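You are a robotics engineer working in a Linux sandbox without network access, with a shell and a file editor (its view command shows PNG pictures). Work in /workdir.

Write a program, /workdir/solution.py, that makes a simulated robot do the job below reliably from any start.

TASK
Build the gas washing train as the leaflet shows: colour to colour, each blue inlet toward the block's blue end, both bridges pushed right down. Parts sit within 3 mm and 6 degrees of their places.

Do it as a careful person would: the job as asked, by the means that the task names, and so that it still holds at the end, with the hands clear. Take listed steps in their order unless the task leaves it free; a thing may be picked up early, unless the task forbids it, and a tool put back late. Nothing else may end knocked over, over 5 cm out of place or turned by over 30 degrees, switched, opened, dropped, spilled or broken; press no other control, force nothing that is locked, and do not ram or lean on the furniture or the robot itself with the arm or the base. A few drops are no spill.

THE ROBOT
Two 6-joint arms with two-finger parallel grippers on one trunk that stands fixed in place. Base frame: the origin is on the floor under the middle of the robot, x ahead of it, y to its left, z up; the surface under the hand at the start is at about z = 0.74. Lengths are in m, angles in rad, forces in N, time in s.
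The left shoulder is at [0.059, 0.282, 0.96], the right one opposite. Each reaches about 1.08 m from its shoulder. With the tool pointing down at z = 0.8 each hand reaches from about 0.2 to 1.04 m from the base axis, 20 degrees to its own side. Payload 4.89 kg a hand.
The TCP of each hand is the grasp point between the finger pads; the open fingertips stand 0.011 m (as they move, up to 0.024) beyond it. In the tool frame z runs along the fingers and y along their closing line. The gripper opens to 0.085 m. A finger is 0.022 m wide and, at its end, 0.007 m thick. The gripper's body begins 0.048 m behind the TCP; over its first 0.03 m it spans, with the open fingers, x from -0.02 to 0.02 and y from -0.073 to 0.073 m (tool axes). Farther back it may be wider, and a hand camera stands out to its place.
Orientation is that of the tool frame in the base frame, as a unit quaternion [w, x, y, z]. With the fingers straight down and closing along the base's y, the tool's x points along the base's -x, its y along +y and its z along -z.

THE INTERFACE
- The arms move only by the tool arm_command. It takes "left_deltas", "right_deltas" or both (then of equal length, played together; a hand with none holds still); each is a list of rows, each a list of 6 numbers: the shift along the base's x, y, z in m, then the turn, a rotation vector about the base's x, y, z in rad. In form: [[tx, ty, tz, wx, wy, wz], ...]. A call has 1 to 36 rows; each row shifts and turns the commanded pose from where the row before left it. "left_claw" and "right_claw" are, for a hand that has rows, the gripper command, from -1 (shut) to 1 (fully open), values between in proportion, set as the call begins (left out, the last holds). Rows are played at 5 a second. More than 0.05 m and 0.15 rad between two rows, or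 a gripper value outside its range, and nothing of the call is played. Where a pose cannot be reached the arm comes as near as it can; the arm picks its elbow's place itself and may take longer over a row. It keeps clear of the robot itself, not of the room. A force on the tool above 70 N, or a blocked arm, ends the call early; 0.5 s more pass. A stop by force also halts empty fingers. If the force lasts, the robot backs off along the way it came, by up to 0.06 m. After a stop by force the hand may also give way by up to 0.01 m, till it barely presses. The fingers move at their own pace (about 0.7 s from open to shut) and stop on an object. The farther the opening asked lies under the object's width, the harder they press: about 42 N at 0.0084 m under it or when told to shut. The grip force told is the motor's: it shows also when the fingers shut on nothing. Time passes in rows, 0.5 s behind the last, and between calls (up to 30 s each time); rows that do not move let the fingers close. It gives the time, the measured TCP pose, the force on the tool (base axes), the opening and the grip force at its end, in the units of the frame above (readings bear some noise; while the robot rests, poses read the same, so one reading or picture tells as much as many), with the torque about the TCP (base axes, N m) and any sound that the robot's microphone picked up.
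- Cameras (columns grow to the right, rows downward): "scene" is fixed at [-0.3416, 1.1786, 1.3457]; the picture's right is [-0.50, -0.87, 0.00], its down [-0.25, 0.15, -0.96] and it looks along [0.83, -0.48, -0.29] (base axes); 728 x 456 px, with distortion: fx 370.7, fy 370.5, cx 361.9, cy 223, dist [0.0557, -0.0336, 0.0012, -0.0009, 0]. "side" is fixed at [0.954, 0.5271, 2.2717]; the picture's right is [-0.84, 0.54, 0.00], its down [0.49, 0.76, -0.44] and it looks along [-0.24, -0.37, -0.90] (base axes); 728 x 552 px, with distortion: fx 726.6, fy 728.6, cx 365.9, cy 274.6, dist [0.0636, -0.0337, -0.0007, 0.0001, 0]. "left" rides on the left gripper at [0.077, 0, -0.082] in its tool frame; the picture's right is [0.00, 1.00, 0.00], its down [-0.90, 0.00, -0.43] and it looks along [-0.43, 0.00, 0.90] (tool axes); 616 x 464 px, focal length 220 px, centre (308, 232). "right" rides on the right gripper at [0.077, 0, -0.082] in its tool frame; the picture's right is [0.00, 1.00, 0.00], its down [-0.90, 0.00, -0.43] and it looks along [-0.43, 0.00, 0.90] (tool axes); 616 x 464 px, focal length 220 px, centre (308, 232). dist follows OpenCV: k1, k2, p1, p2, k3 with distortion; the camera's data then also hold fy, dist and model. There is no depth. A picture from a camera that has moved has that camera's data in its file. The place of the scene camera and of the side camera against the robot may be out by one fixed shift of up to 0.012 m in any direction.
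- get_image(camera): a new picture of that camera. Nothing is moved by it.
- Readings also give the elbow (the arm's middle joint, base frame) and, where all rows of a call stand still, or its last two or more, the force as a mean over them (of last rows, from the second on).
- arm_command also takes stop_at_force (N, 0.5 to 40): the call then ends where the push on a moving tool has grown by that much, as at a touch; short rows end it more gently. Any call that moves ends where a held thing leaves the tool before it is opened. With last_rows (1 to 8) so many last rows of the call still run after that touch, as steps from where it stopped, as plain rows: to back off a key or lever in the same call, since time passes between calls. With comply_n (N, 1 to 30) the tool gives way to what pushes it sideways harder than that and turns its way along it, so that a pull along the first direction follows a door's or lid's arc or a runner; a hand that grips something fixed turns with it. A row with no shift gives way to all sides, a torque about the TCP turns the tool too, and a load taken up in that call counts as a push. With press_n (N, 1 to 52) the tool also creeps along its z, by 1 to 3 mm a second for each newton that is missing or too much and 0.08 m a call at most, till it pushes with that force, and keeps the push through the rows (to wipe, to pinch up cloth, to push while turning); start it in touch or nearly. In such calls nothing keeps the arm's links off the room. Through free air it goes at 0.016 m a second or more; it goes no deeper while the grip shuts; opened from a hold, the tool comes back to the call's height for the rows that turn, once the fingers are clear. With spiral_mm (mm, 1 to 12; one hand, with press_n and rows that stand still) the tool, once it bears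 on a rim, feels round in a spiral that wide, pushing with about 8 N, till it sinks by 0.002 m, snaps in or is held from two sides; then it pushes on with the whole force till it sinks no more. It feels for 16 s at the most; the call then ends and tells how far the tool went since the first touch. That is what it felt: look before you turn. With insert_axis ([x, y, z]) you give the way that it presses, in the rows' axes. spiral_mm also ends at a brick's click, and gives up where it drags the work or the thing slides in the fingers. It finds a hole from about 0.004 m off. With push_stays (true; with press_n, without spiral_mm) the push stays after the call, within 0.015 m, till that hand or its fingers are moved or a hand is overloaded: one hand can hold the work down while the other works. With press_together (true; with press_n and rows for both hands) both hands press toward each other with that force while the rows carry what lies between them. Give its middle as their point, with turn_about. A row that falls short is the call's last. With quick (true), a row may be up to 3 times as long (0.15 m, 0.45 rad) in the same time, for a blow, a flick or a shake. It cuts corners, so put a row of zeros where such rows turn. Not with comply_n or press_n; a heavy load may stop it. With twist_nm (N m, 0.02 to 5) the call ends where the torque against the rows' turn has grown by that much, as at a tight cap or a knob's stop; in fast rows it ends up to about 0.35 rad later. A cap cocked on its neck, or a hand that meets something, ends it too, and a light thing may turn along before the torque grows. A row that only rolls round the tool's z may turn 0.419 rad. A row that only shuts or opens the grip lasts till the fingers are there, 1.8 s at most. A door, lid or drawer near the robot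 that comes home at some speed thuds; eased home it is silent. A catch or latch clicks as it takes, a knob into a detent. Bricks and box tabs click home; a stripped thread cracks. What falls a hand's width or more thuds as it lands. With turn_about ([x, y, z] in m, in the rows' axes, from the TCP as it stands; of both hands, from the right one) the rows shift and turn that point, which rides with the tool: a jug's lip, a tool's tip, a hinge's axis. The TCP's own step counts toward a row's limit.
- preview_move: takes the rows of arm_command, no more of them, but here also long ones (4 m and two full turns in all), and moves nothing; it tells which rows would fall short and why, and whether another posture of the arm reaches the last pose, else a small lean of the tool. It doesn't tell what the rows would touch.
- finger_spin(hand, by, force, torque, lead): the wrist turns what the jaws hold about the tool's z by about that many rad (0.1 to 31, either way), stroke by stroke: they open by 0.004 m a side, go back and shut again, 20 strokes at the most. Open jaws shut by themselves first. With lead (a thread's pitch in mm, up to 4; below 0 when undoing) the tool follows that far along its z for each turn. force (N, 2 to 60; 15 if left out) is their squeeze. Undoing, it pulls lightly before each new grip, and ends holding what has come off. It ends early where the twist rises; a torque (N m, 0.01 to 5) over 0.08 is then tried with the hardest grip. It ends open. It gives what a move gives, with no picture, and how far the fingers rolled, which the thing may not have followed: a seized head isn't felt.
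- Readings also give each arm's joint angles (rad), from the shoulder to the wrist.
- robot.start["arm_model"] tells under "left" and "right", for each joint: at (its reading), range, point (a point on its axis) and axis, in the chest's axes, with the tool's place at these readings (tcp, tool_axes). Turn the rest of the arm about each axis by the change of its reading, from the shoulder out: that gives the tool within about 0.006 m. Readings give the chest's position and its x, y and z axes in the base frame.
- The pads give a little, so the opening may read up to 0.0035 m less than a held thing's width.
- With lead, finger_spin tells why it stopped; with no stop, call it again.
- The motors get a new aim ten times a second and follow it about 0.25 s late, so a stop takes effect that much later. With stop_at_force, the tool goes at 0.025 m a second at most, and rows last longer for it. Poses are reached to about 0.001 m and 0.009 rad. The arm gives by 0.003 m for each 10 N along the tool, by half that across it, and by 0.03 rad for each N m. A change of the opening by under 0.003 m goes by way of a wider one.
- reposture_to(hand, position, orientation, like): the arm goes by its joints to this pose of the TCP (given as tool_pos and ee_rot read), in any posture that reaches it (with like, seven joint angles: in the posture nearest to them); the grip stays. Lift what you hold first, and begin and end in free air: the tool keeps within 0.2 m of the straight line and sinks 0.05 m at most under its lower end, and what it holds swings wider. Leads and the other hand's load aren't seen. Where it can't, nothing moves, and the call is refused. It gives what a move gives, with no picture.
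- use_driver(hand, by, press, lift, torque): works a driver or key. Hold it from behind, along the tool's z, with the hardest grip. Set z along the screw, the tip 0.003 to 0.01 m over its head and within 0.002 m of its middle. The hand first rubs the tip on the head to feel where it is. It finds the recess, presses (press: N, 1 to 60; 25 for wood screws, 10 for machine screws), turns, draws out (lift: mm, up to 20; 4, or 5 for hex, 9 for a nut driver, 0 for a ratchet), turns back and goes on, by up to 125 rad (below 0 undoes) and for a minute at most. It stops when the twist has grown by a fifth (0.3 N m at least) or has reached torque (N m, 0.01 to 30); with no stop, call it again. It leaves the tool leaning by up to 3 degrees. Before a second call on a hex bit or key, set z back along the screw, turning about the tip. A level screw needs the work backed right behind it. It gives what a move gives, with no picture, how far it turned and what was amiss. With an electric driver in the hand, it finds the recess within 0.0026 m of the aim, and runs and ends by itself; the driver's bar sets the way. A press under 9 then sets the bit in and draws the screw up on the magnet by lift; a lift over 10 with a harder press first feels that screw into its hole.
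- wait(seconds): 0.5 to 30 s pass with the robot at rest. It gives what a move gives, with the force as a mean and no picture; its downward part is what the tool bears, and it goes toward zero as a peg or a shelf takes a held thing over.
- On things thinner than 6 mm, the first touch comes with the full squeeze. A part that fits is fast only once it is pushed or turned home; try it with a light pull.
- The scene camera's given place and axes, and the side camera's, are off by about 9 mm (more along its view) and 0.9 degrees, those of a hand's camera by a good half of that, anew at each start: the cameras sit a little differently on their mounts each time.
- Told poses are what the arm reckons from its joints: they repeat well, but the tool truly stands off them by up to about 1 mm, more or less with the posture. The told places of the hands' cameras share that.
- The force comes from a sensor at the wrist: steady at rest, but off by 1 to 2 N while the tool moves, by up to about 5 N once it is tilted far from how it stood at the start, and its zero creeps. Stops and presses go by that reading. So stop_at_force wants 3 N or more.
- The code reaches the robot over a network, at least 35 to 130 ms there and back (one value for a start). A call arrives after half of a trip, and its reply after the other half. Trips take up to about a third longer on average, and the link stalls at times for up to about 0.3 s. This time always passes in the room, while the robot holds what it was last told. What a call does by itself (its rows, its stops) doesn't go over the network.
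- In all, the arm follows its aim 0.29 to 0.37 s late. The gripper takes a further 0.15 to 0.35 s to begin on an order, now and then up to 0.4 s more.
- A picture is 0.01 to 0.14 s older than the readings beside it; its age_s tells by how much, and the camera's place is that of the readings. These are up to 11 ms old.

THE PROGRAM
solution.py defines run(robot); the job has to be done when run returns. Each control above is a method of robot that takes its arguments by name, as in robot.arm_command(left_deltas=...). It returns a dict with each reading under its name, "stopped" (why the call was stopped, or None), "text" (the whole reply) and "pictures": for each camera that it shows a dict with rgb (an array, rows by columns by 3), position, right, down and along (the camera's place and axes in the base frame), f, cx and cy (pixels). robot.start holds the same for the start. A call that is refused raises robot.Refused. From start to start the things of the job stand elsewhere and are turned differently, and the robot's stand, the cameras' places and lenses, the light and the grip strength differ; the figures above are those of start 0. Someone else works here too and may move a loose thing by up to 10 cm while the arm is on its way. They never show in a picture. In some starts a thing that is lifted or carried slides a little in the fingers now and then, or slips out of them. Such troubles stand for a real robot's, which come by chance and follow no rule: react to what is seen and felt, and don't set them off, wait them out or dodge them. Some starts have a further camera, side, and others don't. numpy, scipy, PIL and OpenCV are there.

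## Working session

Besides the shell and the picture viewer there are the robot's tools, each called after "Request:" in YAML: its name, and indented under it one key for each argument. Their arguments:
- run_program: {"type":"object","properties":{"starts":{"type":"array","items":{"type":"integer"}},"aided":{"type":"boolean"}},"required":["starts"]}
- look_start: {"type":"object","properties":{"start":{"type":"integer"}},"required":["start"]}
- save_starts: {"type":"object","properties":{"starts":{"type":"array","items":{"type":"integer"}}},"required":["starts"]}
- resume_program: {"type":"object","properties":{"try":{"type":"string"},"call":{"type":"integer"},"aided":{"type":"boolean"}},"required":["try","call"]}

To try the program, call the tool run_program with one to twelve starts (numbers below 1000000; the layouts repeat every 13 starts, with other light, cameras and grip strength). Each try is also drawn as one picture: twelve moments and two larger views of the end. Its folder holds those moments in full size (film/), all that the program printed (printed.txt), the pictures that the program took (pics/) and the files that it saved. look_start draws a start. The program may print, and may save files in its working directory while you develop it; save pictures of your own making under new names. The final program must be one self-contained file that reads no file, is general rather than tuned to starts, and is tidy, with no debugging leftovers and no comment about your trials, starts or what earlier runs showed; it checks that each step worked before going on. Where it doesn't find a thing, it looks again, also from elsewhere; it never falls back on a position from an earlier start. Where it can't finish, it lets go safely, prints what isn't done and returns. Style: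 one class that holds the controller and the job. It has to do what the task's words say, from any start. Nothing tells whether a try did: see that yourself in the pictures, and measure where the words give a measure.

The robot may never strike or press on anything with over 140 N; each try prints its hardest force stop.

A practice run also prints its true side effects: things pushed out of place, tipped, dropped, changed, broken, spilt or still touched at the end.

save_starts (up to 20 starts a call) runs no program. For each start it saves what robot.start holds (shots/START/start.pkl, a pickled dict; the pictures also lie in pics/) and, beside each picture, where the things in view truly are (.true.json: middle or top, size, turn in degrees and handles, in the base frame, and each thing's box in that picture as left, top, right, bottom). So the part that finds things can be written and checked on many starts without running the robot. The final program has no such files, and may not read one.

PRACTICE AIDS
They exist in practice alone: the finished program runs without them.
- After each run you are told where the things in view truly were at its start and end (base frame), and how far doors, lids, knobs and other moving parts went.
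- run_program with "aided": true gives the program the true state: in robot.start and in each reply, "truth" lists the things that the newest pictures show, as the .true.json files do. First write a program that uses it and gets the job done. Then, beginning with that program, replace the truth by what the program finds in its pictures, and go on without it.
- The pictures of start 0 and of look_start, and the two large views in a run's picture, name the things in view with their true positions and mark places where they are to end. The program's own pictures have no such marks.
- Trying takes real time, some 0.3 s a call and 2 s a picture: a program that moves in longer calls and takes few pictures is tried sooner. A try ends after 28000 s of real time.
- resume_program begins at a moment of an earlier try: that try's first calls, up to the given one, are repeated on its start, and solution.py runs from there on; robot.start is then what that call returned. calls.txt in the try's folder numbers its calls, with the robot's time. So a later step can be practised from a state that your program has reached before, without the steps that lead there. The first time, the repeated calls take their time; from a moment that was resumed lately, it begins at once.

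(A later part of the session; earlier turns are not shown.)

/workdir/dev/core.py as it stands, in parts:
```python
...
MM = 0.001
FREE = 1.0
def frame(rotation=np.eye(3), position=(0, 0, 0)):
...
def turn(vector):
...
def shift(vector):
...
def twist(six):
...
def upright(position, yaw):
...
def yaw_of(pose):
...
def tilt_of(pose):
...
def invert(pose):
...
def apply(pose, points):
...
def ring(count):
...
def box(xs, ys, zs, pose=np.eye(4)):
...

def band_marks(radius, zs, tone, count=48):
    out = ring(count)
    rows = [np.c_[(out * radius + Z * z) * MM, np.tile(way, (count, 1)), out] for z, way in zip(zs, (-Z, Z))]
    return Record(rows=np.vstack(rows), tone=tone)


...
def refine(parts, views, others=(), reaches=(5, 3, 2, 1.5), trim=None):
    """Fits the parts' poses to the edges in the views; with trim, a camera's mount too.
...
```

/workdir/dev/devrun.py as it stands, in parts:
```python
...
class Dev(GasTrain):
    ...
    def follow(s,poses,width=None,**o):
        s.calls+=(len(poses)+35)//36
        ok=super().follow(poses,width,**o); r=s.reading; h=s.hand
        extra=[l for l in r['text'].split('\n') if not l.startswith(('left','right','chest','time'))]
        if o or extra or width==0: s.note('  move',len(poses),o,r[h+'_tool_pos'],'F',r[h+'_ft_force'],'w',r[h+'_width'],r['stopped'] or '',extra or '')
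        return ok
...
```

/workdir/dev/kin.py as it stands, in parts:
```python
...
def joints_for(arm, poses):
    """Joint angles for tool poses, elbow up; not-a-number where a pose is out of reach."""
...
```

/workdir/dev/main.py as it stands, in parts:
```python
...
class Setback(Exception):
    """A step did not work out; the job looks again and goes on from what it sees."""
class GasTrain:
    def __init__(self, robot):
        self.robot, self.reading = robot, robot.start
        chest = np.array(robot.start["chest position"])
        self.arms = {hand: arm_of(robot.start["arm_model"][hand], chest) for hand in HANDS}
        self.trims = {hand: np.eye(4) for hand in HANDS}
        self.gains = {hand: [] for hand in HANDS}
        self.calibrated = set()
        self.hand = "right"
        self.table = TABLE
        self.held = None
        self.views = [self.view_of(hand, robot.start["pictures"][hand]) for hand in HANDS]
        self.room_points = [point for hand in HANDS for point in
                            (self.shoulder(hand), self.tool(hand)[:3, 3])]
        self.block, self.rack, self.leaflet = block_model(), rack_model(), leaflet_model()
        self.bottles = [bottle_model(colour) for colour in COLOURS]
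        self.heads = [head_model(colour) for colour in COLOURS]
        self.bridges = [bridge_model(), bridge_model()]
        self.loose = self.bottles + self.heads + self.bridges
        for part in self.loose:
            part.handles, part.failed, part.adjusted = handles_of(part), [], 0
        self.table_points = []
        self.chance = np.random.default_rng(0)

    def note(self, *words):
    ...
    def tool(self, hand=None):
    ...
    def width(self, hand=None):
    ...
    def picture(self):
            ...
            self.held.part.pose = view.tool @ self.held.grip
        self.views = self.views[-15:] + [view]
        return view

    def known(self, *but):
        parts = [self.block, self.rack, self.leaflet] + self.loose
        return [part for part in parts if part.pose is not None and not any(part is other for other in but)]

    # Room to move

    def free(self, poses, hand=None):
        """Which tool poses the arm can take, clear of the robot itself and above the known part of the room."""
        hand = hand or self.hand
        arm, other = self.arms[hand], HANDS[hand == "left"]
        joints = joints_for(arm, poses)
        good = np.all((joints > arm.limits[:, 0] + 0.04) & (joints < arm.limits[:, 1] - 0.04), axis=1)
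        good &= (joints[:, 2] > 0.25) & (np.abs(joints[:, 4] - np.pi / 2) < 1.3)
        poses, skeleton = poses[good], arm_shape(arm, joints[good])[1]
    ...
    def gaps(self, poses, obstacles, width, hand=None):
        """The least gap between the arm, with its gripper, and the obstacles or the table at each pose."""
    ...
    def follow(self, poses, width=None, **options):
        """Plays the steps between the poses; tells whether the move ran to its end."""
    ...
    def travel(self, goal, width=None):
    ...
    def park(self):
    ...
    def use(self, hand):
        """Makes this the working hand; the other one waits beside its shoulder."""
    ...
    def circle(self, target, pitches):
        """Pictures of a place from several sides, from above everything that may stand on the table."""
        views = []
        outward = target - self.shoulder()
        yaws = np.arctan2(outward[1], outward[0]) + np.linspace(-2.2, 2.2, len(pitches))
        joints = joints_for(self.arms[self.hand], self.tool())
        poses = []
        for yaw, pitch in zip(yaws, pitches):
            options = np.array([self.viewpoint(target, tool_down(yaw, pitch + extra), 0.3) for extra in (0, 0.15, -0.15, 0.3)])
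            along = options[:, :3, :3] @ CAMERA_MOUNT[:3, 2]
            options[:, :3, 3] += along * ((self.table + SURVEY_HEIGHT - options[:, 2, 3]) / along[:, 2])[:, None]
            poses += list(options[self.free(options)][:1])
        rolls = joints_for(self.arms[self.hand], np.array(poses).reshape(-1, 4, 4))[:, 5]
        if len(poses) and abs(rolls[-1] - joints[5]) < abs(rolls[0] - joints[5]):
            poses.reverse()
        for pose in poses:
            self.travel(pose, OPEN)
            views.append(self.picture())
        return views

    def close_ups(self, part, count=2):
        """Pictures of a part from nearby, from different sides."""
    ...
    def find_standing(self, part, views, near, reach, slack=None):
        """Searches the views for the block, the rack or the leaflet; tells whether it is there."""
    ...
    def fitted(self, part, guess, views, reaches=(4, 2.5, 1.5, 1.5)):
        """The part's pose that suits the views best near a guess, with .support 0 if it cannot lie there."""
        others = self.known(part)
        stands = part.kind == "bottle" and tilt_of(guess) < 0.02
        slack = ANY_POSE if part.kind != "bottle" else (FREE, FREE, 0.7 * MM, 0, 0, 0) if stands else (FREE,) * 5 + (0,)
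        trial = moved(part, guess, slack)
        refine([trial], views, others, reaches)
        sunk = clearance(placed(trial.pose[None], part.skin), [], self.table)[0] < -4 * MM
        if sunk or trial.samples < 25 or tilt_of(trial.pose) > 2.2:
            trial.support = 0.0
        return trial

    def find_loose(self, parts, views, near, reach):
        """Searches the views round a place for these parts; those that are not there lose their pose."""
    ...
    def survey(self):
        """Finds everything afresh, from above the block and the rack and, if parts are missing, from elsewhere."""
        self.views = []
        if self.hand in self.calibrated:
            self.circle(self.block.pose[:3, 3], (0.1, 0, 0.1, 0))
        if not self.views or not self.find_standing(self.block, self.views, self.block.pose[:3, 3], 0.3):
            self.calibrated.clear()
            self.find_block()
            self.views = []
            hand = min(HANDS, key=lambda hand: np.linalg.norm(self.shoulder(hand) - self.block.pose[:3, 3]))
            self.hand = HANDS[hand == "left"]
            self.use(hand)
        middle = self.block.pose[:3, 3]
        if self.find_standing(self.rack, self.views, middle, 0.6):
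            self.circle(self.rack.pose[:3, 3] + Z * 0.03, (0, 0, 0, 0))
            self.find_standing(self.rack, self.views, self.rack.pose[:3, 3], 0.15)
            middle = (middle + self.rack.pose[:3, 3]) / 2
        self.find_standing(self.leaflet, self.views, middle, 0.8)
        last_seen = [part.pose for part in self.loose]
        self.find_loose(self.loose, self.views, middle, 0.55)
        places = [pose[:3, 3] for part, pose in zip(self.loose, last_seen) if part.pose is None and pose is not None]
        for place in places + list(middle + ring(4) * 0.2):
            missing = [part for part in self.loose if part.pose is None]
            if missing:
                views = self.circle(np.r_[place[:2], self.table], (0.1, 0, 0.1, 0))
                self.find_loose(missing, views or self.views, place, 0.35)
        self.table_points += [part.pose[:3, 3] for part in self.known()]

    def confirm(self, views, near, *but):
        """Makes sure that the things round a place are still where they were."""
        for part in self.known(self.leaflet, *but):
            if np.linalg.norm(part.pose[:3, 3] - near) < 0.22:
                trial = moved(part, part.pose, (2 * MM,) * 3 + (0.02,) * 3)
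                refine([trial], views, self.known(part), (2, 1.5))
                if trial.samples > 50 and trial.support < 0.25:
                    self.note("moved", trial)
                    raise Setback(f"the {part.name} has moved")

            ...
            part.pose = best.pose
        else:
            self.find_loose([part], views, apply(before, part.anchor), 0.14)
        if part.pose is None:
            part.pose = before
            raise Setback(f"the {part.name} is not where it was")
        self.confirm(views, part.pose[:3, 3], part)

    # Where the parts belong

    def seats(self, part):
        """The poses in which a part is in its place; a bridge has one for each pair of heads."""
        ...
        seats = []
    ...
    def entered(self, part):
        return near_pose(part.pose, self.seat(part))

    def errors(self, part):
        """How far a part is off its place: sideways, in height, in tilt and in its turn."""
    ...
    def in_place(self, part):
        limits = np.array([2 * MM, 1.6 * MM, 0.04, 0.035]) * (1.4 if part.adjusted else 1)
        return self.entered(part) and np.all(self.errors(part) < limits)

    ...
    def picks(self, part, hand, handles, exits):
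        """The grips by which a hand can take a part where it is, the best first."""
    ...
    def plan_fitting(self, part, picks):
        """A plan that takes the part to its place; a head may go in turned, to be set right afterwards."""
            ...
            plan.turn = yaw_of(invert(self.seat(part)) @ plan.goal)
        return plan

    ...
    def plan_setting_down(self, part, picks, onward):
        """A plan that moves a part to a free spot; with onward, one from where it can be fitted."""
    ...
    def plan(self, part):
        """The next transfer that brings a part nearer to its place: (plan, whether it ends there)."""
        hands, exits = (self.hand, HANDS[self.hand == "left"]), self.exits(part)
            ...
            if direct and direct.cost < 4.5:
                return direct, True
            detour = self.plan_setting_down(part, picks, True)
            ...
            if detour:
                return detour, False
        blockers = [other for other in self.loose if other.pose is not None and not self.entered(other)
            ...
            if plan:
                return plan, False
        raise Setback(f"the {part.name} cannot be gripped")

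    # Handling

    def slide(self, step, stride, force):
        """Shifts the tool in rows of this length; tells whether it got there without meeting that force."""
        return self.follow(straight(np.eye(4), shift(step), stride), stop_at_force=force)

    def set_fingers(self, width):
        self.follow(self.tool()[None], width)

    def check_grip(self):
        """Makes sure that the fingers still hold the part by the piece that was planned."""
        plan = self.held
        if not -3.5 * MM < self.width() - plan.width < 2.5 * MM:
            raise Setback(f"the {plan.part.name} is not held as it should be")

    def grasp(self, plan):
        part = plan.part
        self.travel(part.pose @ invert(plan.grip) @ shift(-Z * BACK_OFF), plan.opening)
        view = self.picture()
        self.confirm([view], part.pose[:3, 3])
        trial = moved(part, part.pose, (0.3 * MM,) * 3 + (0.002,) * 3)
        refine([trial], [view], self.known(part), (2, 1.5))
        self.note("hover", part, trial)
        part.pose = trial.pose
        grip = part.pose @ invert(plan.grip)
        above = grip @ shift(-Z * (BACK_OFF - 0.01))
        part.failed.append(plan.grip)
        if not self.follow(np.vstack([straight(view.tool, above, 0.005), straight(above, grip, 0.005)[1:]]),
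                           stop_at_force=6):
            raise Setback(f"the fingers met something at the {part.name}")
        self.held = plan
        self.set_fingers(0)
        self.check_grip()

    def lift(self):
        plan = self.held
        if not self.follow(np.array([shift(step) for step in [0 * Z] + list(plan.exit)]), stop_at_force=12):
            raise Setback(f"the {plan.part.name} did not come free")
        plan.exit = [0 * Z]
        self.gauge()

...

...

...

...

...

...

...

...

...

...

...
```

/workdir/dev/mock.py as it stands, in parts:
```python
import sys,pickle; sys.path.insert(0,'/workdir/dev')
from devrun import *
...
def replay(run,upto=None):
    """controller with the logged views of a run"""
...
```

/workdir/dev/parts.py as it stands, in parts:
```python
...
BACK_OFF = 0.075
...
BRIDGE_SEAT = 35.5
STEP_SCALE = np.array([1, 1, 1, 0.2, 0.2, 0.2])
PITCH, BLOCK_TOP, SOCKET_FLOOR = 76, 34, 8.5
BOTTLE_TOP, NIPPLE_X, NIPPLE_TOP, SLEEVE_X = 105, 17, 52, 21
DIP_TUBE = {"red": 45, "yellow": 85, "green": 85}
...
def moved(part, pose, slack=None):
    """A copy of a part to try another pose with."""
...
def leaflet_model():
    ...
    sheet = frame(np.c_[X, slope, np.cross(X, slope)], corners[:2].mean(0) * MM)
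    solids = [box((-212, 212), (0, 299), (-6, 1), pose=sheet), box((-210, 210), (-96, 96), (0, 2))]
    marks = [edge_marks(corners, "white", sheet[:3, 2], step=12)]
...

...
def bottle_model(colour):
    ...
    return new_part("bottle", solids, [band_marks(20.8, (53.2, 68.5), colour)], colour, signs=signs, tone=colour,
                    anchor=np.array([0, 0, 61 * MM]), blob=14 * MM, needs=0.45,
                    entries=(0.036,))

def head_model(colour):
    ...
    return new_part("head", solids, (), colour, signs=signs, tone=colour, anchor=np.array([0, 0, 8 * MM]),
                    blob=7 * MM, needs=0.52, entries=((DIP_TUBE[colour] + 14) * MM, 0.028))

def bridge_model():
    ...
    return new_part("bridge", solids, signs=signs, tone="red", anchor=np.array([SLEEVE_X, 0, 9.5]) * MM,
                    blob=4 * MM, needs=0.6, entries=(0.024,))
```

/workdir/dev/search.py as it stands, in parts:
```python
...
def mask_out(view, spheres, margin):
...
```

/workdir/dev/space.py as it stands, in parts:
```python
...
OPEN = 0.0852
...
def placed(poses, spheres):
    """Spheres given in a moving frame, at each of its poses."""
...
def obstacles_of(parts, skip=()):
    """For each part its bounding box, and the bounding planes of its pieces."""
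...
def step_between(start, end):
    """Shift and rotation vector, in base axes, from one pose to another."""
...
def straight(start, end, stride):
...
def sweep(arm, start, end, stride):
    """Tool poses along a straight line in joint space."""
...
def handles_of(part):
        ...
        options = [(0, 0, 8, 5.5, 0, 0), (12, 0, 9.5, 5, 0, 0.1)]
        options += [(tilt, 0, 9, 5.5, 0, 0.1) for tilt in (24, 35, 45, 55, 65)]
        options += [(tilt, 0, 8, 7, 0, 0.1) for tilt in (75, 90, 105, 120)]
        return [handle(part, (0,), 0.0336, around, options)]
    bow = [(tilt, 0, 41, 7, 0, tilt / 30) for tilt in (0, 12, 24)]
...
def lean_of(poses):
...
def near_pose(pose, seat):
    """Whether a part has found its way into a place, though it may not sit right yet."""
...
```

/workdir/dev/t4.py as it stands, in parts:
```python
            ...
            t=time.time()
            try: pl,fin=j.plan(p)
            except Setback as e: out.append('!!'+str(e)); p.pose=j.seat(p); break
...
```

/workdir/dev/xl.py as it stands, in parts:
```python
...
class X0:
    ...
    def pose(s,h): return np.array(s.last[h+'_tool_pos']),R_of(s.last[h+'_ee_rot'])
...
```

View /workdir/v/o.png

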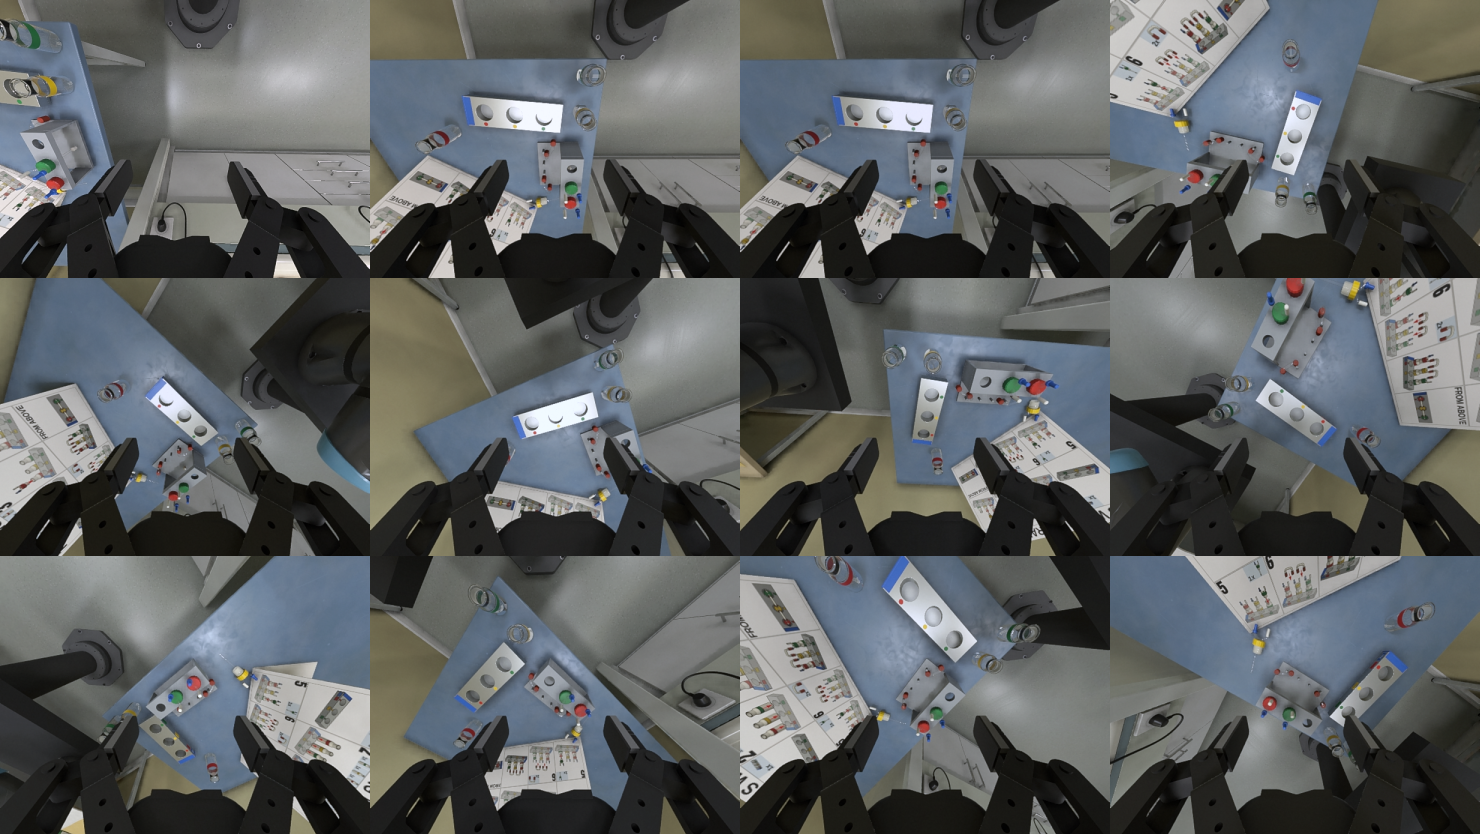

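```bash
cd /workdir; python3 - <<'E'
p='dev/parts.py'; s=open(p).read()
s=s.replace("box((-212, 212), (0, 299), (-6, 1), pose=sheet)","box((-212, 212), (0, 299), (-6, 0), pose=sheet)")
s=s.replace("PITCH, BLOCK_TOP, SOCKET_FLOOR = 76, 34, 8.5","PITCH, BLOCK_TOP, SOCKET_FLOOR = 76, 34, 9")
s=s.replace("BOTTLE_TOP, NIPPLE_X, NIPPLE_TOP, SLEEVE_X = 105, 17, 52, 21","BOTTLE_TOP, NIPPLE_X, NIPPLE_TOP, SLEEVE_X = 105.3, 17, 52, 21")
s=s.replace("""needs=0.45,
                    entries=(0.036,))""","needs=0.45, overlap=25 * MM, entries=(0.033,))")
s=s.replace("entries=((DIP_TUBE[colour] + 14) * MM, 0.028))","overlap=21 * MM, entries=((DIP_TUBE[colour] + 14) * MM, 0.028))")
s=s.replace("entries=(0.024,))","overlap=(NIPPLE_TOP - BRIDGE_SEAT) * MM, entries=(0.023,))")
open(p,'w').write(s)
p='dev/core.py'; s=open(p).read()
s=s.replace("def band_marks(radius, zs, tone, count=48):","def band_marks(radius, zs, tone, count=72):")
open(p,'w').write(s)
p='dev/space.py'; s=open(p).read()
s=s.replace('''        options += [(tilt, 0, 9, 5.5, 0, 0.1) for tilt in (24, 35, 45, 55, 65)]
        options += [(tilt, 0, 8, 7, 0, 0.1) for tilt in (75, 90, 105, 120)]
''','''        options += [(tilt, 0, 9, 5.5, 0, 0.1) for tilt in (24, 35, 45)] + [(55, 0, 10, 5.5, 0, 0.1)]
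        options += [(tilt, 0, 11.5, 6, 0, 0.1) for tilt in (65, 75, 90)]
        options += [(tilt, 0, 8, 6, 0, 0.4) for tilt in (55, 65, 75, 90, 105, 120)]
''')
open(p,'w').write(s)

p='dev/main.py'; s=open(p).read()
old=s[s.index("    def confirm(self"):s.index("    # Where the parts belong")]
new='''    def align(self, views):
        """Measures the block anew in these views, and moves what stands in it along."""
        block = self.block
        trial = moved(block, block.pose, (0.5 * MM, 0.5 * MM, 0.1 * MM, 0, 0, 0.004))
        refine([trial], views, self.known(block), (3, 2, 1.5))
        self.note("   block", trial)
        if trial.samples > 50 and trial.support < 0.4:
            raise Setback("the block has moved")
        change = trial.pose @ invert(block.pose)
        for part in [block] + [part for part in self.loose if self.entered(part) and not self.holds(part)]:
            part.pose = change @ part.pose

    def confirm(self, views, near, *but):
        """Makes sure that the things round a place are still where they were."""
        for part in self.known(self.leaflet, *but):
            if np.linalg.norm(part.pose[:3, 3] - near) < 0.2 and not self.entered(part):
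                trial = moved(part, part.pose, (2 * MM,) * 3 + (0.02,) * 3)
                refine([trial], views, self.known(part), (3, 2, 1.5))
                if trial.samples > (14 if part.kind == "bottle" else 50) and trial.support < 0.25:
                    self.note("moved", trial)
                    raise Setback(f"the {part.name} has moved")

    def measure(self, part, views):
        """Finds a part at or near the place where it should be."""
        before = part.pose
        best = self.fitted(part, before, views, (7, 4, 2.5, 1.5, 1.5))
        self.note("measure", best)
        if best.support > part.needs + 0.1:
            part.pose = best.pose
        else:
            self.find_loose([part], views, apply(before, part.anchor), 0.14)
        if part.pose is None:
            part.pose = before
            raise Setback(f"the {part.name} is not where it was")

    def inspect(self, part):
        """Measures a part from close by, and checks its neighbours."""
        views = self.close_ups(part, 1 if part.kind == "bottle" and tilt_of(part.pose) < 0.05 else 2)
        if self.entered(part):
            self.align(views)
        self.measure(part, views)
        self.confirm(views, part.pose[:3, 3], part)

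'''
s=s.replace(old,new)
s=s.replace('''        return near_pose(part.pose, self.seat(part))
''','''        return hasattr(part, "entries") and near_pose(part.pose, self.seat(part))
''')
s=s.replace("limits = np.array([2 * MM, 1.6 * MM, 0.04, 0.035]) * (1.4 if part.adjusted else 1)","limits = np.array([2 * MM, 1.6 * MM, 0.045, 0.045]) * (1.4 if part.adjusted else 1)")
s=s.replace('''            self.travel(pose, OPEN)
            views.append(self.picture())
        return views
''','''            self.travel(pose, None if self.held else OPEN)
            views.append(self.picture())
            if self.held:
                mask_out(views[-1], placed(self.held.part.pose[None], self.held.part.skin)[0], 5 * MM)
        return views
''')
s=s.replace('''        last_seen = [part.pose for part in self.loose]
        self.find_loose(self.loose, self.views, middle, 0.55)
        places = [pose[:3, 3] for part, pose in zip(self.loose, last_seen) if part.pose is None and pose is not None]
''','''        sought = [part for part in self.loose if not self.holds(part)]
        last_seen = [part.pose for part in sought]
        self.find_loose(sought, self.views, middle, 0.55)
        places = [pose[:3, 3] for part, pose in zip(sought, last_seen) if part.pose is None and pose is not None]
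''')
s=s.replace('''    # Room to move
''','''    def holds(self, part):
        return self.held is not None and self.held.part is part

    # Room to move
''')
s=s.replace("stands = part.kind == \"bottle\" and tilt_of(guess) < 0.02","stands = part.kind == \"bottle\" and tilt_of(guess) < 0.06")
s=s.replace("        trial = moved(part, guess, slack)\n        refine([trial], views, others, reaches)","        trial = moved(part, upright(guess[:3, 3], 0) if stands else guess, slack)\n        refine([trial], views, others, reaches)")
s=s.replace("(FREE, FREE, 0.7 * MM, 0, 0, 0) if stands","(FREE, FREE, 0.3 * MM, 0, 0, 0) if stands")
s=s.replace("trial.samples < 25","trial.samples < 20")

s=s[:s.index("    # Handling")]+'''    # Handling

    def slide(self, step, stride, force):
        """Shifts the tool in rows of this length; tells whether it got there without meeting that force."""
        return self.follow(straight(np.eye(4), shift(step), stride), stop_at_force=force)

    def set_fingers(self, width):
        self.follow(self.tool()[None], width)

    def grip_holds(self):
        """Whether the fingers hold the part by the piece that was planned."""
        return -3.5 * MM < self.width() - self.held.width < 2.5 * MM

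    def grasp(self, plan):
        part = plan.part
        self.travel(part.pose @ invert(plan.grip) @ shift(-Z * BACK_OFF), plan.opening)
        view = self.picture()
        trial = moved(part, part.pose, (0.5 * MM, 0.5 * MM, 0.3 * MM, 0.002, 0.002, 0.002))
        refine([trial], [view], self.known(part), (3, 2, 1.5))
        self.note("hover", trial, step_between(part.pose, trial.pose) * 1000)
        if trial.support < 0.3 and trial.samples > 10:
            raise Setback(f"the {part.name} has moved")
        self.confirm([view], part.pose[:3, 3], part)
        part.pose = trial.pose
        grip = part.pose @ invert(plan.grip)
        above = grip @ shift(-Z * (BACK_OFF - 0.01))
        part.failed.append(plan.grip)
        if not self.follow(np.vstack([straight(view.tool, above, 0.005), straight(above, grip, 0.005)[1:]]),
                           stop_at_force=6):
            raise Setback(f"the fingers met something at the {part.name}")
        self.held, plan.lifted = plan, False
        self.set_fingers(0)
        if not self.grip_holds():
            raise Setback(f"the fingers missed the {part.name}")

    def lift(self):
        plan, start = self.held, self.tool()
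        if not self.follow(np.array([shift(step) for step in [0 * Z] + list(plan.exit)]), stop_at_force=12):
            self.slide((start - self.tool())[:3, 3], 2 * MM, 5)
            raise Setback(f"the {plan.part.name} did not come free")
        plan.exit, plan.lifted = [0 * Z], True
        self.gauge()

    def gauge(self):
        """Measures in one picture how the part sits in the fingers."""
        plan, view = self.held, self.picture()
        part, others = plan.part, self.known(plan.part)
        firm = moved(part, part.pose, (0.3 * MM, 0.3 * MM, 0.2 * MM, 0.004, 0.004, 0.02))
        firm.basis = plan.basis
        firm.solids = [Record(**{**vars(body), "tone": "any"}) if body.tone == "white" else body for body in part.solids]
        trials = []
        refine([firm], [view], others, (3, 2, 1.5))
        for pivot, slide in itertools.product((0, -0.15, 0.15), (0, -4 * MM, 4 * MM)):
            guess = part.pose @ plan.basis @ twist(np.r_[0, 0, slide, 0, pivot, 0]) @ invert(plan.basis)
            trials.append(moved(firm, guess, (3 * MM, 0.3 * MM, 3 * MM, 0.02, 0.1, 0.1)))
            refine(trials[-1:], [view], others, (8, 5, 3, 2, 1.5))
            if max(firm.support, trials[-1].support) > 0.75:
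                break
        slipped = max(trials, key=lambda trial: trial.support)
        best = slipped if slipped.support > firm.support + 0.08 else firm
        self.note("gauge", best, "%.2f %.2f" % (firm.support, slipped.support), step_between(part.pose, slipped.pose) * 1000)
        if best.support < 0.35 or not self.grip_holds():
            raise Setback(f"the {part.name} has slipped")
        part.pose, plan.grip = best.pose, invert(view.tool) @ best.pose
        return view

    def hosts(self, part):
        """The parts that a part goes into or onto."""
        if part.kind == "bridge":
            return sorted(self.heads, key=lambda head: np.linalg.norm(head.pose[:2, 3] - part.pose[:2, 3]))[:2]
        return [bottle for bottle in self.bottles if part.kind == "head" and bottle.colour == part.colour]

    def goal_of(self, plan):
        """The part's place as it is known now, with the turn that the plan gives the part."""
        seat = min(self.seats(plan.part), key=lambda seat: np.linalg.norm(seat[:3, 3] - plan.goal[:3, 3]))
        return seat @ upright((0, 0, 0), plan.turn)

    def line_up(self, plan, height, aside=0 * Z):
        """Brings the held part to stand straight above its place; returns how high it is."""
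        part = plan.part
        for _ in range(4):
            view = self.gauge()
            self.align([view])
            for host in self.hosts(part):
                trial = moved(host, host.pose, (0.2 * MM, 0.2 * MM, 0, 0, 0, 0.005))
                refine([trial], [view], self.known(host), (2, 1.5))
                self.note("   host", trial, step_between(host.pose, trial.pose) * 1000)
                host.pose = trial.pose
            error = step_between(part.pose, shift(Z * height + aside) @ self.goal_of(plan))
            self.note("   error", error * 1000)
            error[np.abs(error) < (0.25 * MM, 0.25 * MM, 1 * MM, 0.01, 0.01, 9 if part.kind == "bottle" else 0.012)] = 0
            part.pose = frame(turn(error[3:]) @ part.pose[:3, :3], part.pose[:3, 3] + error[:3])
            if error.any() and not self.follow(straight(view.tool, part.pose @ invert(plan.grip), 0.004), stop_at_force=6):
                raise Setback(f"the {part.name} met something above its place")
            if np.linalg.norm(error[:3]) < 1.5 * MM and np.linalg.norm(error[3:]) < 0.03:
                break
        return part.pose[2, 3] - self.goal_of(plan)[2, 3]

    def press_home(self, plan, height):
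        """Lowers the held part and, once it has entered, pushes it down; tells whether it got to the bottom."""
        part, bottom = plan.part, self.tool()[2, 3] - height
        self.slide(-Z * (height + 3 * MM), 1.2 * MM, 5)
        self.note("   left", (self.tool()[2, 3] - bottom) * 1000)
        for force in (15, 25):
            left = self.tool()[2, 3] - bottom
            if (1.5 * MM < left or part.kind == "bridge") and left < part.overlap - 2 * MM:
                self.slide(-Z * (left + 10 * MM), 1 * MM, force)
                self.note("   left", force, (self.tool()[2, 3] - bottom) * 1000)
        part.pose = self.tool() @ plan.grip
        return self.tool()[2, 3] - bottom < 5 * MM

    def release(self):
        """Opens the fingers a little and draws them back."""
        if self.held:
            self.set_fingers(max(self.held.width, self.width()) + 0.01)
            self.held = None
        self.slide(-self.tool()[:3, 2] * BACK_OFF, 0.005, 8)

    def fit(self, plan):
        """Carries the held part to its place and puts it in."""
        part = plan.part
        self.travel(shift(Z * plan.entry) @ plan.goal @ invert(plan.grip))
        for height, lower in zip(part.entries, part.entries[1:]):
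            if not self.slide(Z * (lower - self.line_up(plan, height)), 0.004, 5):
                raise Setback(f"the {part.name} met something above its place")
        for aside in [0 * Z] * 2 + list(ring(4)[[0, 2, 1, 3]] @ self.block.pose[:3, :3].T * 1.2 * MM):
            height = self.line_up(plan, part.entries[-1], aside)
            top = self.tool()[2, 3]
            if self.press_home(plan, height):
                return
            self.slide(Z * (top - self.tool()[2, 3]), 0.004, 25)
        raise Setback(f"the {part.name} does not go in")

    def set_down(self, plan):
        """Carries the held part to a free spot and lowers it until it rests on the table."""
        self.travel(shift(Z * plan.entry) @ plan.goal @ invert(plan.grip))
        self.confirm([self.picture()], plan.goal[:3, 3], plan.part)
        if self.slide(-Z * (plan.entry - 0.012), 3 * MM, 4):
            self.slide(-Z * 0.04, 1.2 * MM, 3)
        plan.part.pose = self.tool() @ plan.grip

    def deliver(self):
        """Puts the held part in its place if it is due and the grip allows it, and else on a free spot."""
        pick, part = self.held, self.held.part
        plan = (pick.due and self.plan_fitting(part, [pick]) or pick.onward and self.plan_setting_down(part, [pick], True)
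                or self.plan_setting_down(part, [pick], False))
        if not plan:
            raise Setback(f"there is no room to put the {part.name} down")
        self.note("DELIVER", plan.turn, plan.goal[:3, 3] * 1000, "lean", lean_of(plan.goal @ invert(plan.grip)))
        self.held, plan.tries = plan, pick.tries + 1
        if plan.turn is None:
            self.set_down(plan)
        else:
            self.fit(plan)
        part.failed, part.adjusted = [], 0
        self.release()
        self.inspect(part)

    def adjust(self, part):
        """Grips a part that is in its place from above, and turns and pushes it right."""
        arm, obstacles = self.arms[self.hand], obstacles_of(self.known(part))
        lift, seat = shift(Z * 1.5 * MM * (part.kind != "bridge")), self.seat(part)
        own_turn = yaw_of(invert(seat) @ part.pose)
        own_turn = {"bottle": own_turn, "head": 0, "bridge": np.pi * round(own_turn / np.pi)}[part.kind]
        goal, plans = seat @ upright((0, 0, 0), own_turn), []
        for pick in self.picks(part, self.hand, part.handles[:1], [Record(shifts=[lift[:3, 3]], cost=0)])[:40]:
            joints = joints_for(arm, lift @ np.array([part.pose, goal]) @ invert(pick.grip))
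            if pick.grip[2, 2] < -0.99 and np.isfinite(joints).all():
                poses = sweep(arm, *joints, 0.02)
                if self.free(poses).all() and self.gaps(poses, obstacles, pick.width + 0.01).min() > 1 * MM:
                    plans.append(Record(**vars(pick), goal=goal, turn=own_turn, total=pick.cost + 0.02 * len(poses)))
        part.adjusted += 1
        if not plans:
            raise Setback(f"the {part.name} cannot be set right")
        plan = min(plans, key=lambda plan: plan.total)
        self.note("ADJUST", part)
        self.grasp(plan)
        self.slide(lift[:3, 3], 1 * MM, 25)
        self.follow(sweep(arm, *joints_for(arm, lift @ np.array([part.pose, goal]) @ invert(plan.grip)), 0.025))
        self.press_home(plan, self.line_up(plan, lift[2, 3]))
        self.release()
        self.inspect(part)

    def fetch(self, part):
        """Picks up the part, or else a thing that is in its way."""
        if part.pose is None:
            raise Setback(f"the {part.name} is not to be seen")
        if part.kind != "bottle" or tilt_of(part.pose) > 0.05:
            self.inspect(part)
        plan = self.plan(part)
        self.note("PLAN", plan.part, plan.hand, plan.turn, plan.cost, "lean", lean_of(plan.part.pose @ invert(plan.grip)),
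                  lean_of(plan.goal @ invert(plan.grip)))
        if plan.hand != self.hand or plan.part is not part:
            self.use(plan.hand)
            self.inspect(plan.part)
        plan.due, plan.onward, plan.tries = plan.turn is not None, plan.part is part, 0
        self.grasp(plan)
        self.lift()

    def retreat(self):
        """Gets clear after a step has failed; a part that has been lifted stays in the fingers if it can."""
        plan = self.held
        if plan and plan.lifted and self.width() > 3 * MM:
            self.slide(Z * np.clip(self.table + 0.26 - self.tool()[2, 3], 1 * MM, 0.15), 0.005, 25)
            plan.due &= self.grip_holds() and plan.tries < 3
        elif plan or self.tool()[2, 3] < self.table + 0.2:
            self.release()

    def review(self):
        """Measures the whole train once more."""
        views = self.close_ups(self.heads[1], 3)
        self.align(views)
        for part in self.loose:
            self.measure(part, views)
            self.note("RESULT", part.name, self.entered(part) and self.errors(part) * 1000)

    def unfinished(self):
        return [part for part in self.loose if self.holds(part) or not self.in_place(part)]

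    def build(self):
        """Works through the leaflet's steps, each time from what is seen; returns when all is in place."""
        lost, setbacks = True, 0
        for _ in range(80):
            try:
                if lost:
                    self.retreat()
                    self.survey()
                    lost = False
                elif self.held:
                    self.deliver()
                elif not self.unfinished():
                    self.review()
                    if not self.unfinished():
                        break
                elif self.entered(part := self.unfinished()[0]) and part.adjusted < 3:
                    self.adjust(part)
                else:
                    self.fetch(part)
            except Setback as setback:
                print(f"Looking again: {setback}.")
                self.note("SETBACK", setback)
                lost, setbacks = True, setbacks + 1
                if setbacks > self.patience:
                    break
        self.park()
'''
s=s.replace("        self.table_points = []\n","        self.table_points = []\n        self.patience = 3\n")
s=s.replace('''        """The next transfer that brings a part nearer to its place: (plan, whether it ends there)."""''','''        """The next transfer that brings a part nearer to its place; it has a .turn if it ends there."""''')
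s=s.replace("return direct, True","return direct").replace("return detour, False","return detour").replace("return plan, False","return plan")
open(p,'w').write(s)
p='dev/t4.py'; s=open(p).read(); s=s.replace("try: pl,fin=j.plan(p)","try: pl=j.plan(p); fin=pl.turn is not None"); open(p,'w').write(s)
p='dev/devrun.py'; s=open(p).read()
s=s.replace("extra=[l for l in r['text'].split('\\n') if not l.startswith(('left','right','chest','time'))]","extra=[l[:90] for l in r['text'].split('\\n') if not l.startswith(('left','right','chest','time','stopped'))]")
s=s.replace("if o or extra or width==0: s.note('  move',len(poses),o,r[h+'_tool_pos'],'F',r[h+'_ft_force'],'w',r[h+'_width'],r['stopped'] or '',extra or '')",
"if not ok or extra or width==0: s.note('  move',len(poses),o.get('stop_at_force'),r[h+'_tool_pos'],'F',r[h+'_ft_force'],'w',r[h+'_width'],(r['stopped'] or '').replace('(right hand): the force on the tool changed by as much as was asked','F').split('; the commanded')[0],extra or '')")
open(p,'w').write(s)
E
python3 - <<'E'
import sys; sys.path.insert(0,'/workdir/dev')
from mock import *
j=replay('008_start7',12)
V=j.all[3:12]
mid=(j.block.pose[:3,3]+j.rack.pose[:3,3])/2
j.find_standing(j.leaflet,V,mid,.8)
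E
```

```text
[0 p11 t41] standing <leaflet [ 757.3 -764.2  740.1] yaw -125.3 tilt 0.0 sup 0.89/432>
```

Request:
run_program:
  starts: [7,10]
  aided: true

```text
start 7: the program ran to its end; ended at 249 s after 82 calls; force stops 0; side effects: none; picture: runs/009_start7/film.png
truly, at the start (base frame, m): bottle block middle [0.419, -0.572, 0.757], turned 85.0 degrees; red banded gas bottle middle [0.475, -0.766, 0.792], turned 55.0 degrees; red bottle head middle [0.651, -0.422, 0.843], turned -90.0 degrees; yellow banded gas bottle middle [0.418, -0.395, 0.792], turned 84.0 degrees; yellow bottle head middle [0.758, -0.503, 0.755], turned -167.0 degrees; green banded gas bottle middle [0.328, -0.39, 0.792], turned 101.0 degrees; green bottle head middle [0.595, -0.422, 0.823], turned -90.0 degrees; glass bridge middle [0.523, -0.481, 0.775], turned -29.0 degrees; glass bridge middle [0.66, -0.494, 0.775], turned 26.0 degrees; head rack middle [0.595, -0.457, 0.79], turned -90.0 degrees
truly, at the end (base frame, m): bottle block middle [0.419, -0.572, 0.757], turned 85.0 degrees; red banded gas bottle middle [0.475, -0.766, 0.792], turned 55.0 degrees; red bottle head middle [0.651, -0.422, 0.843], turned -90.0 degrees; yellow banded gas bottle middle [0.418, -0.395, 0.792], turned 84.0 degrees; yellow bottle head middle [0.758, -0.503, 0.755], turned -167.0 degrees; green banded gas bottle middle [0.328, -0.39, 0.792], turned 101.0 degrees; green bottle head middle [0.595, -0.422, 0.823], turned -90.0 degrees; glass bridge middle [0.523, -0.481, 0.775], turned -29.0 degrees; glass bridge middle [0.66, -0.494, 0.775], turned 26.0 degrees
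Looking again: the red bottle has moved.
Looking again: the red bottle has moved.
Looking again: the red bottle has moved.
Looking again: the red bottle has moved.
real time 322 s, cpu 76 s

start 10: the program ran to its end; ended at 783 s after 325 calls; force stops 0; side effects: none; picture: runs/009_start10/film.png
truly, at the start (base frame, m): bottle block middle [0.406, -0.533, 0.757], turned -89.0 degrees; red banded gas bottle middle [0.319, -0.374, 0.792], turned 69.0 degrees; red bottle head middle [0.761, -0.281, 0.756], turned -86.0 degrees; yellow banded gas bottle middle [0.406, -0.287, 0.792], turned 148.0 degrees; yellow bottle head middle [0.339, -0.28, 0.756], turned -134.0 degrees; green banded gas bottle middle [0.317, -0.603, 0.792], turned 123.0 degrees; green bottle head middle [0.545, -0.323, 0.823], turned -90.0 degrees; glass bridge middle [0.505, -0.401, 0.781], turned 0.0 degrees; glass bridge middle [0.585, -0.401, 0.781], turned 0.0 degrees; head rack middle [0.545, -0.358, 0.79], turned -90.0 degrees; gas train leaflet middle [0.699, -0.667, 0.873], turned -130.0 degrees; right hotplate plug middle [0.868, -0.07, 0.786], turned -90.0 degrees
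truly, at the end (base frame, m): bottle block middle [0.406, -0.533, 0.757], turned -89.0 degrees; red banded gas bottle middle [0.405, -0.459, 0.801], turned -154.0 degrees; red bottle head middle [0.405, -0.459, 0.857], turned -87.0 degrees; yellow banded gas bottle middle [0.406, -0.535, 0.801], turned 102.0 degrees; yellow bottle head middle [0.407, -0.534, 0.837], turned -91.0 degrees; green banded gas bottle middle [0.406, -0.611, 0.801], turned -101.0 degrees; green bottle head middle [0.406, -0.61, 0.837], turned -90.0 degrees; glass bridge middle [0.505, -0.401, 0.781], turned 0.0 degrees; glass bridge middle [0.406, -0.497, 0.915], turned -89.0 degrees; head rack middle [0.545, -0.358, 0.79], turned -90.0 degrees
Looking again: the bridge met something above its place.
Looking again: the arm did not arrive.
Looking again: the arm did not arrive.
Looking again: the arm did not arrive.
real time 1121 s, cpu 107 s
```

```bash
cd /workdir; grep -E "hover|moved|SETB" runs/009_start7/notes.txt | cut -c1-200 | head -4; echo; grep -vE "found|standing|   block|   host|gauge" runs/009_start10/notes.txt | cut -c1-170 | awk 'NR>28' | head -150
```

```text
[23 p12 t69] hover <red bottle [ 476.5 -766.5  739.8] yaw 0.0 tilt 0.0 sup 0.10/21> [-0.3 -0.1  0.   0.1 -0.4  0. ]
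[23 p12 t69] SETBACK the red bottle has moved
[42 p21 t124] hover <red bottle [ 476.9 -766.6  739.5] yaw -0.0 tilt 0.0 sup 0.00/17> [-0.  0.  0. -0. -0. -0.]
[42 p21 t124] SETBACK the red bottle has moved

[70 p26 t184] measure <red head [ 756.9 -282.5  757.4] yaw -85.7 tilt 89.8 sup 0.92/212>
[70 p26 t184] PLAN <red head [ 756.9 -282.5  757.4] yaw -85.7 tilt 89.8 sup 0.00/0> right 2.356 4.148 lean 0.2641 1.571
[72 p27 t190] hover <red head [ 756.7 -281.8  757.8] yaw -85.7 tilt 89.8 sup 0.73/166> [-0.2  0.6  0.4  0.2 -0.   0.1]
[74 p27 t196]   move 1 None [0.768, -0.286, 0.7738] F [-0.4, -0.1, 0.4] w 0.0336  
[76 p28 t198] DELIVER 2.356 [ 403.  -458.3  854.4] lean 1.571
[79 p29 t210]    error [ 1.8 -0.6 -0.8 -2.3 -1.9 17.9]
[81 p30 t212]    error [-0.1 -0.  -0.9 -1.9 -1.4  1.4]
[83 p31 t214]    error [-0.2 -0.1  0.3 -1.4 -1.4  3.8]
[84 p31 t220]   move 27 5 [0.4219, -0.4565, 0.8654] F [-1.0, 0.5, 3.0] w 0.0331 stopped in row 25 F 
[84 p31 t220]    left 0.2793
[90 p33 t236] measure <red head [ 404.2 -457.2  855.4] yaw 46.6 tilt 0.2 sup 0.76/257>
[90 p33 t236] ADJUST <red head [ 404.2 -457.2  855.4] yaw 46.6 tilt 0.2 sup 0.00/0>
[92 p34 t240] hover <red head [ 404.4 -457.   855.4] yaw 46.6 tilt 0.2 sup 0.81/127> [ 0.1  0.2  0.  -0.2  0.2 -0.1]
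[94 p34 t246]   move 1 None [0.4052, -0.4577, 0.882] F [0.0, -0.1, 1.0] w 0.0331  
[97 p35 t254]    error [-0.5 -1.5 -1.3 -0.8  8.9 -6.5]
[99 p36 t256]    error [-0.2 -0.8 -0.2 -0.5  9.  -9.5]
[101 p36 t258]   move 5 5 [0.4046, -0.4601, 0.8819] F [0.2, 0.4, 1.2] w 0.0331 stopped in row 3 F 
[101 p36 t258]    left 1.517
[102 p36 t261]   move 13 15 [0.4044, -0.4604, 0.8819] F [0.4, 0.7, 1.0] w 0.0331 stopped in row 8 F 
[102 p36 t261]    left 15 1.517
[103 p36 t264]   move 13 25 [0.405, -0.4609, 0.8818] F [0.5, 0.3, 1.6] w 0.0331 stopped in row 11 F 
[103 p36 t264]    left 25 1.417
[109 p38 t276] measure <red head [ 402.8 -458.7  855.9] yaw -88.1 tilt 0.5 sup 0.80/254>
[113 p40 t283] measure <yellow head [ 348.8 -291.6  757.8] yaw -132.7 tilt 90.6 sup 0.85/212>
[113 p40 t283] PLAN <yellow head [ 348.8 -291.6  757.8] yaw -132.7 tilt 90.6 sup 0.00/0> right 2.88 3.44 lean 0.274 1.309
[115 p41 t286] hover <yellow head [ 348.8 -291.9  757.9] yaw -132.7 tilt 90.6 sup 0.88/165> [-0.  -0.3  0.  -0.1  0.1  0. ]
[117 p41 t293]   move 1 None [0.3582, -0.3019, 0.7745] F [0.2, -0.2, 1.6] w 0.0331  
[119 p42 t296] DELIVER 2.88 [ 404.2 -535.2  854.4] lean 1.309
[121 p43 t304]    error [ 1.1 -0.8 -1.2 -2.4  2.3  5.3]
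[123 p44 t305]    error [-0.8 -0.6  0.  -2.4  1.7  8.3]
[126 p45 t311]    error [-0.6  0.7 -0.4 -2.7  1.4  7.9]
[128 p45 t318]   move 28 5 [0.4209, -0.5311, 0.8706] F [-0.2, 1.1, 2.6] w 0.0331 stopped in row 23 F 
[128 p45 t318]    left 4.66
[129 p45 t320]   move 16 15 [0.4211, -0.5308, 0.8705] F [-0.6, 0.7, 3.9] w 0.0331 stopped in row 6 F 
[129 p45 t320]    left 15 4.56
[130 p45 t322]   move 16 25 [0.4212, -0.5306, 0.8704] F [-0.5, 1.0, 5.2] w 0.0331 stopped in row 9 F 
[130 p45 t322]    left 25 4.46
[136 p47 t337] measure <yellow head [ 402.3 -532.4  855.8] yaw 73.7 tilt 0.3 sup 0.83/247>
[136 p47 t337] ADJUST <yellow head [ 402.3 -532.4  855.8] yaw 73.7 tilt 0.3 sup 0.00/0>
[138 p48 t343] hover <yellow head [ 403.9 -532.1  855.8] yaw 73.7 tilt 0.3 sup 0.74/129> [ 1.6  0.3 -0.  -0.2  0.6  0.2]
[140 p48 t349]   move 1 None [0.4042, -0.5336, 0.8824] F [0.3, 0.0, 1.1] w 0.0331  
[144 p49 t359]    error [ 1.1  1.8 -1.1 -2.3  7.5  3.5]
[146 p50 t360]    error [-0.4  0.8  0.6 -2.5  4.1 11. ]
[148 p50 t363]   move 5 5 [0.4055, -0.5345, 0.8824] F [0.0, -0.5, 0.6] w 0.0331 stopped in row 4 F 
[148 p50 t363]    left 0.8914
[154 p52 t376] measure <yellow head [ 404.4 -534.1  855.8] yaw -90.3 tilt 0.1 sup 0.73/255>
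[158 p54 t384] measure <green head [ 543.1 -323.6  841.4] yaw -89.7 tilt 0.1 sup 0.77/256>
[158 p54 t384] PLAN <green head [ 543.1 -323.6  841.4] yaw -89.7 tilt 0.1 sup 0.00/0> right 7.568e-19 0.9672 lean 0.002527 2.98e-08
[160 p55 t389] hover <green head [ 543.3 -323.7  841.4] yaw -89.7 tilt 0.1 sup 0.88/138> [ 0.2 -0.1  0.  -0.1  0.1  0. ]
[162 p55 t394]   move 1 None [0.544, -0.3241, 0.8675] F [0.2, -0.3, 1.2] w 0.0329  
[164 p56 t399] DELIVER 7.568e-19 [ 404.9 -610.6  854.4] lean 0.002397
[166 p57 t403]    error [-0.1  0.  -0.  -0.8 -2.4  4.9]
[168 p58 t408]    error [-0.3  0.1 -0.7 -0.8 -2.5  3.3]
[170 p58 t415]   move 28 5 [0.4059, -0.6109, 0.8814] F [0.3, -0.1, 1.6] w 0.0329 stopped in row 26 F 
[170 p58 t415]    left 1.199
[176 p60 t427] measure <green head [ 404.1 -609.6  855.5] yaw -89.6 tilt 0.4 sup 0.70/252>
[180 p62 t435] measure <bridge [ 582.4 -400.5  761.8] yaw -0.0 tilt 1.9 sup 0.77/118>
[180 p62 t435] PLAN <bridge [ 582.4 -400.5  761.8] yaw -0.0 tilt 1.9 sup 0.00/0> right -4.84e-18 0.3117 lean 0.03254 0
[182 p63 t440] hover <bridge [ 582.6 -401.2  761.8] yaw -0.0 tilt 1.9 sup 0.57/58> [ 0.2 -0.7  0.   0.1  0.   0. ]
[184 p63 t446]   move 1 None [0.5851, -0.4016, 0.82] F [0.2, 0.3, 1.1] w 0.0087  
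[186 p64 t448] DELIVER -4.84e-18 [ 403.2 -495.7  891.3] lean 0.002727
[188 p65 t454]    error [ 1.  -0.1 -0.4  5.1  0.7 -4.1]
[190 p65 t458]   move 23 5 [0.4044, -0.496, 0.9641] F [0.1, 0.3, 0.5] w 0.0087 stopped in row 11 F 
[190 p65 t458]    left 14.75
[192 p66 t460]    error [ 0.1 -0.1 -0.2  7.7  3.9 -9. ]
[193 p66 t464]   move 23 5 [0.4047, -0.4962, 0.9546] F [0.0, 0.0, 2.1] w 0.0087 stopped in row 19 F 
[193 p66 t464]    left 5.245
[194 p66 t467]   move 17 15 [0.4051, -0.4964, 0.9545] F [0.4, -0.2, 2.9] w 0.0087 stopped in row 9 F 
[194 p66 t467]    left 15 5.145
[195 p66 t470]   move 17 25 [0.4049, -0.4966, 0.9543] F [0.8, -0.1, 4.0] w 0.0087 stopped in row 14 F 
[195 p66 t470]    left 25 4.945
[201 p68 t484] measure <bridge [ 403.9 -496.1  893.9] yaw -90.6 tilt 1.4 sup 0.72/148>
[201 p68 t484] ADJUST <bridge [ 403.9 -496.1  893.9] yaw -90.6 tilt 1.4 sup 0.00/0>
[203 p69 t488] hover <bridge [ 404.  -496.2  893.9] yaw -90.6 tilt 1.4 sup 0.84/58> [ 0.2 -0.1  0.   0.   0.1  0. ]
[205 p69 t494]   move 1 None [0.4029, -0.4969, 0.9531] F [0.1, 0.0, 0.9] w 0.0087  
[208 p70 t496]    error [-0.6  0.1 -3.6  2.   3.8  0.2]
[209 p70 t497]   move 2 6 [0.4045, -0.4967, 0.9533] F [0.0, -0.5, 2.2] w 0.0087 stopped in row 2 F 
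[209 p70 t497] SETBACK the bridge met something above its place
[254 p91 t608] SETBACK the arm did not arrive
[289 p108 t694] SETBACK the arm did not arrive
[324 p125 t780] SETBACK the arm did not arrive
```

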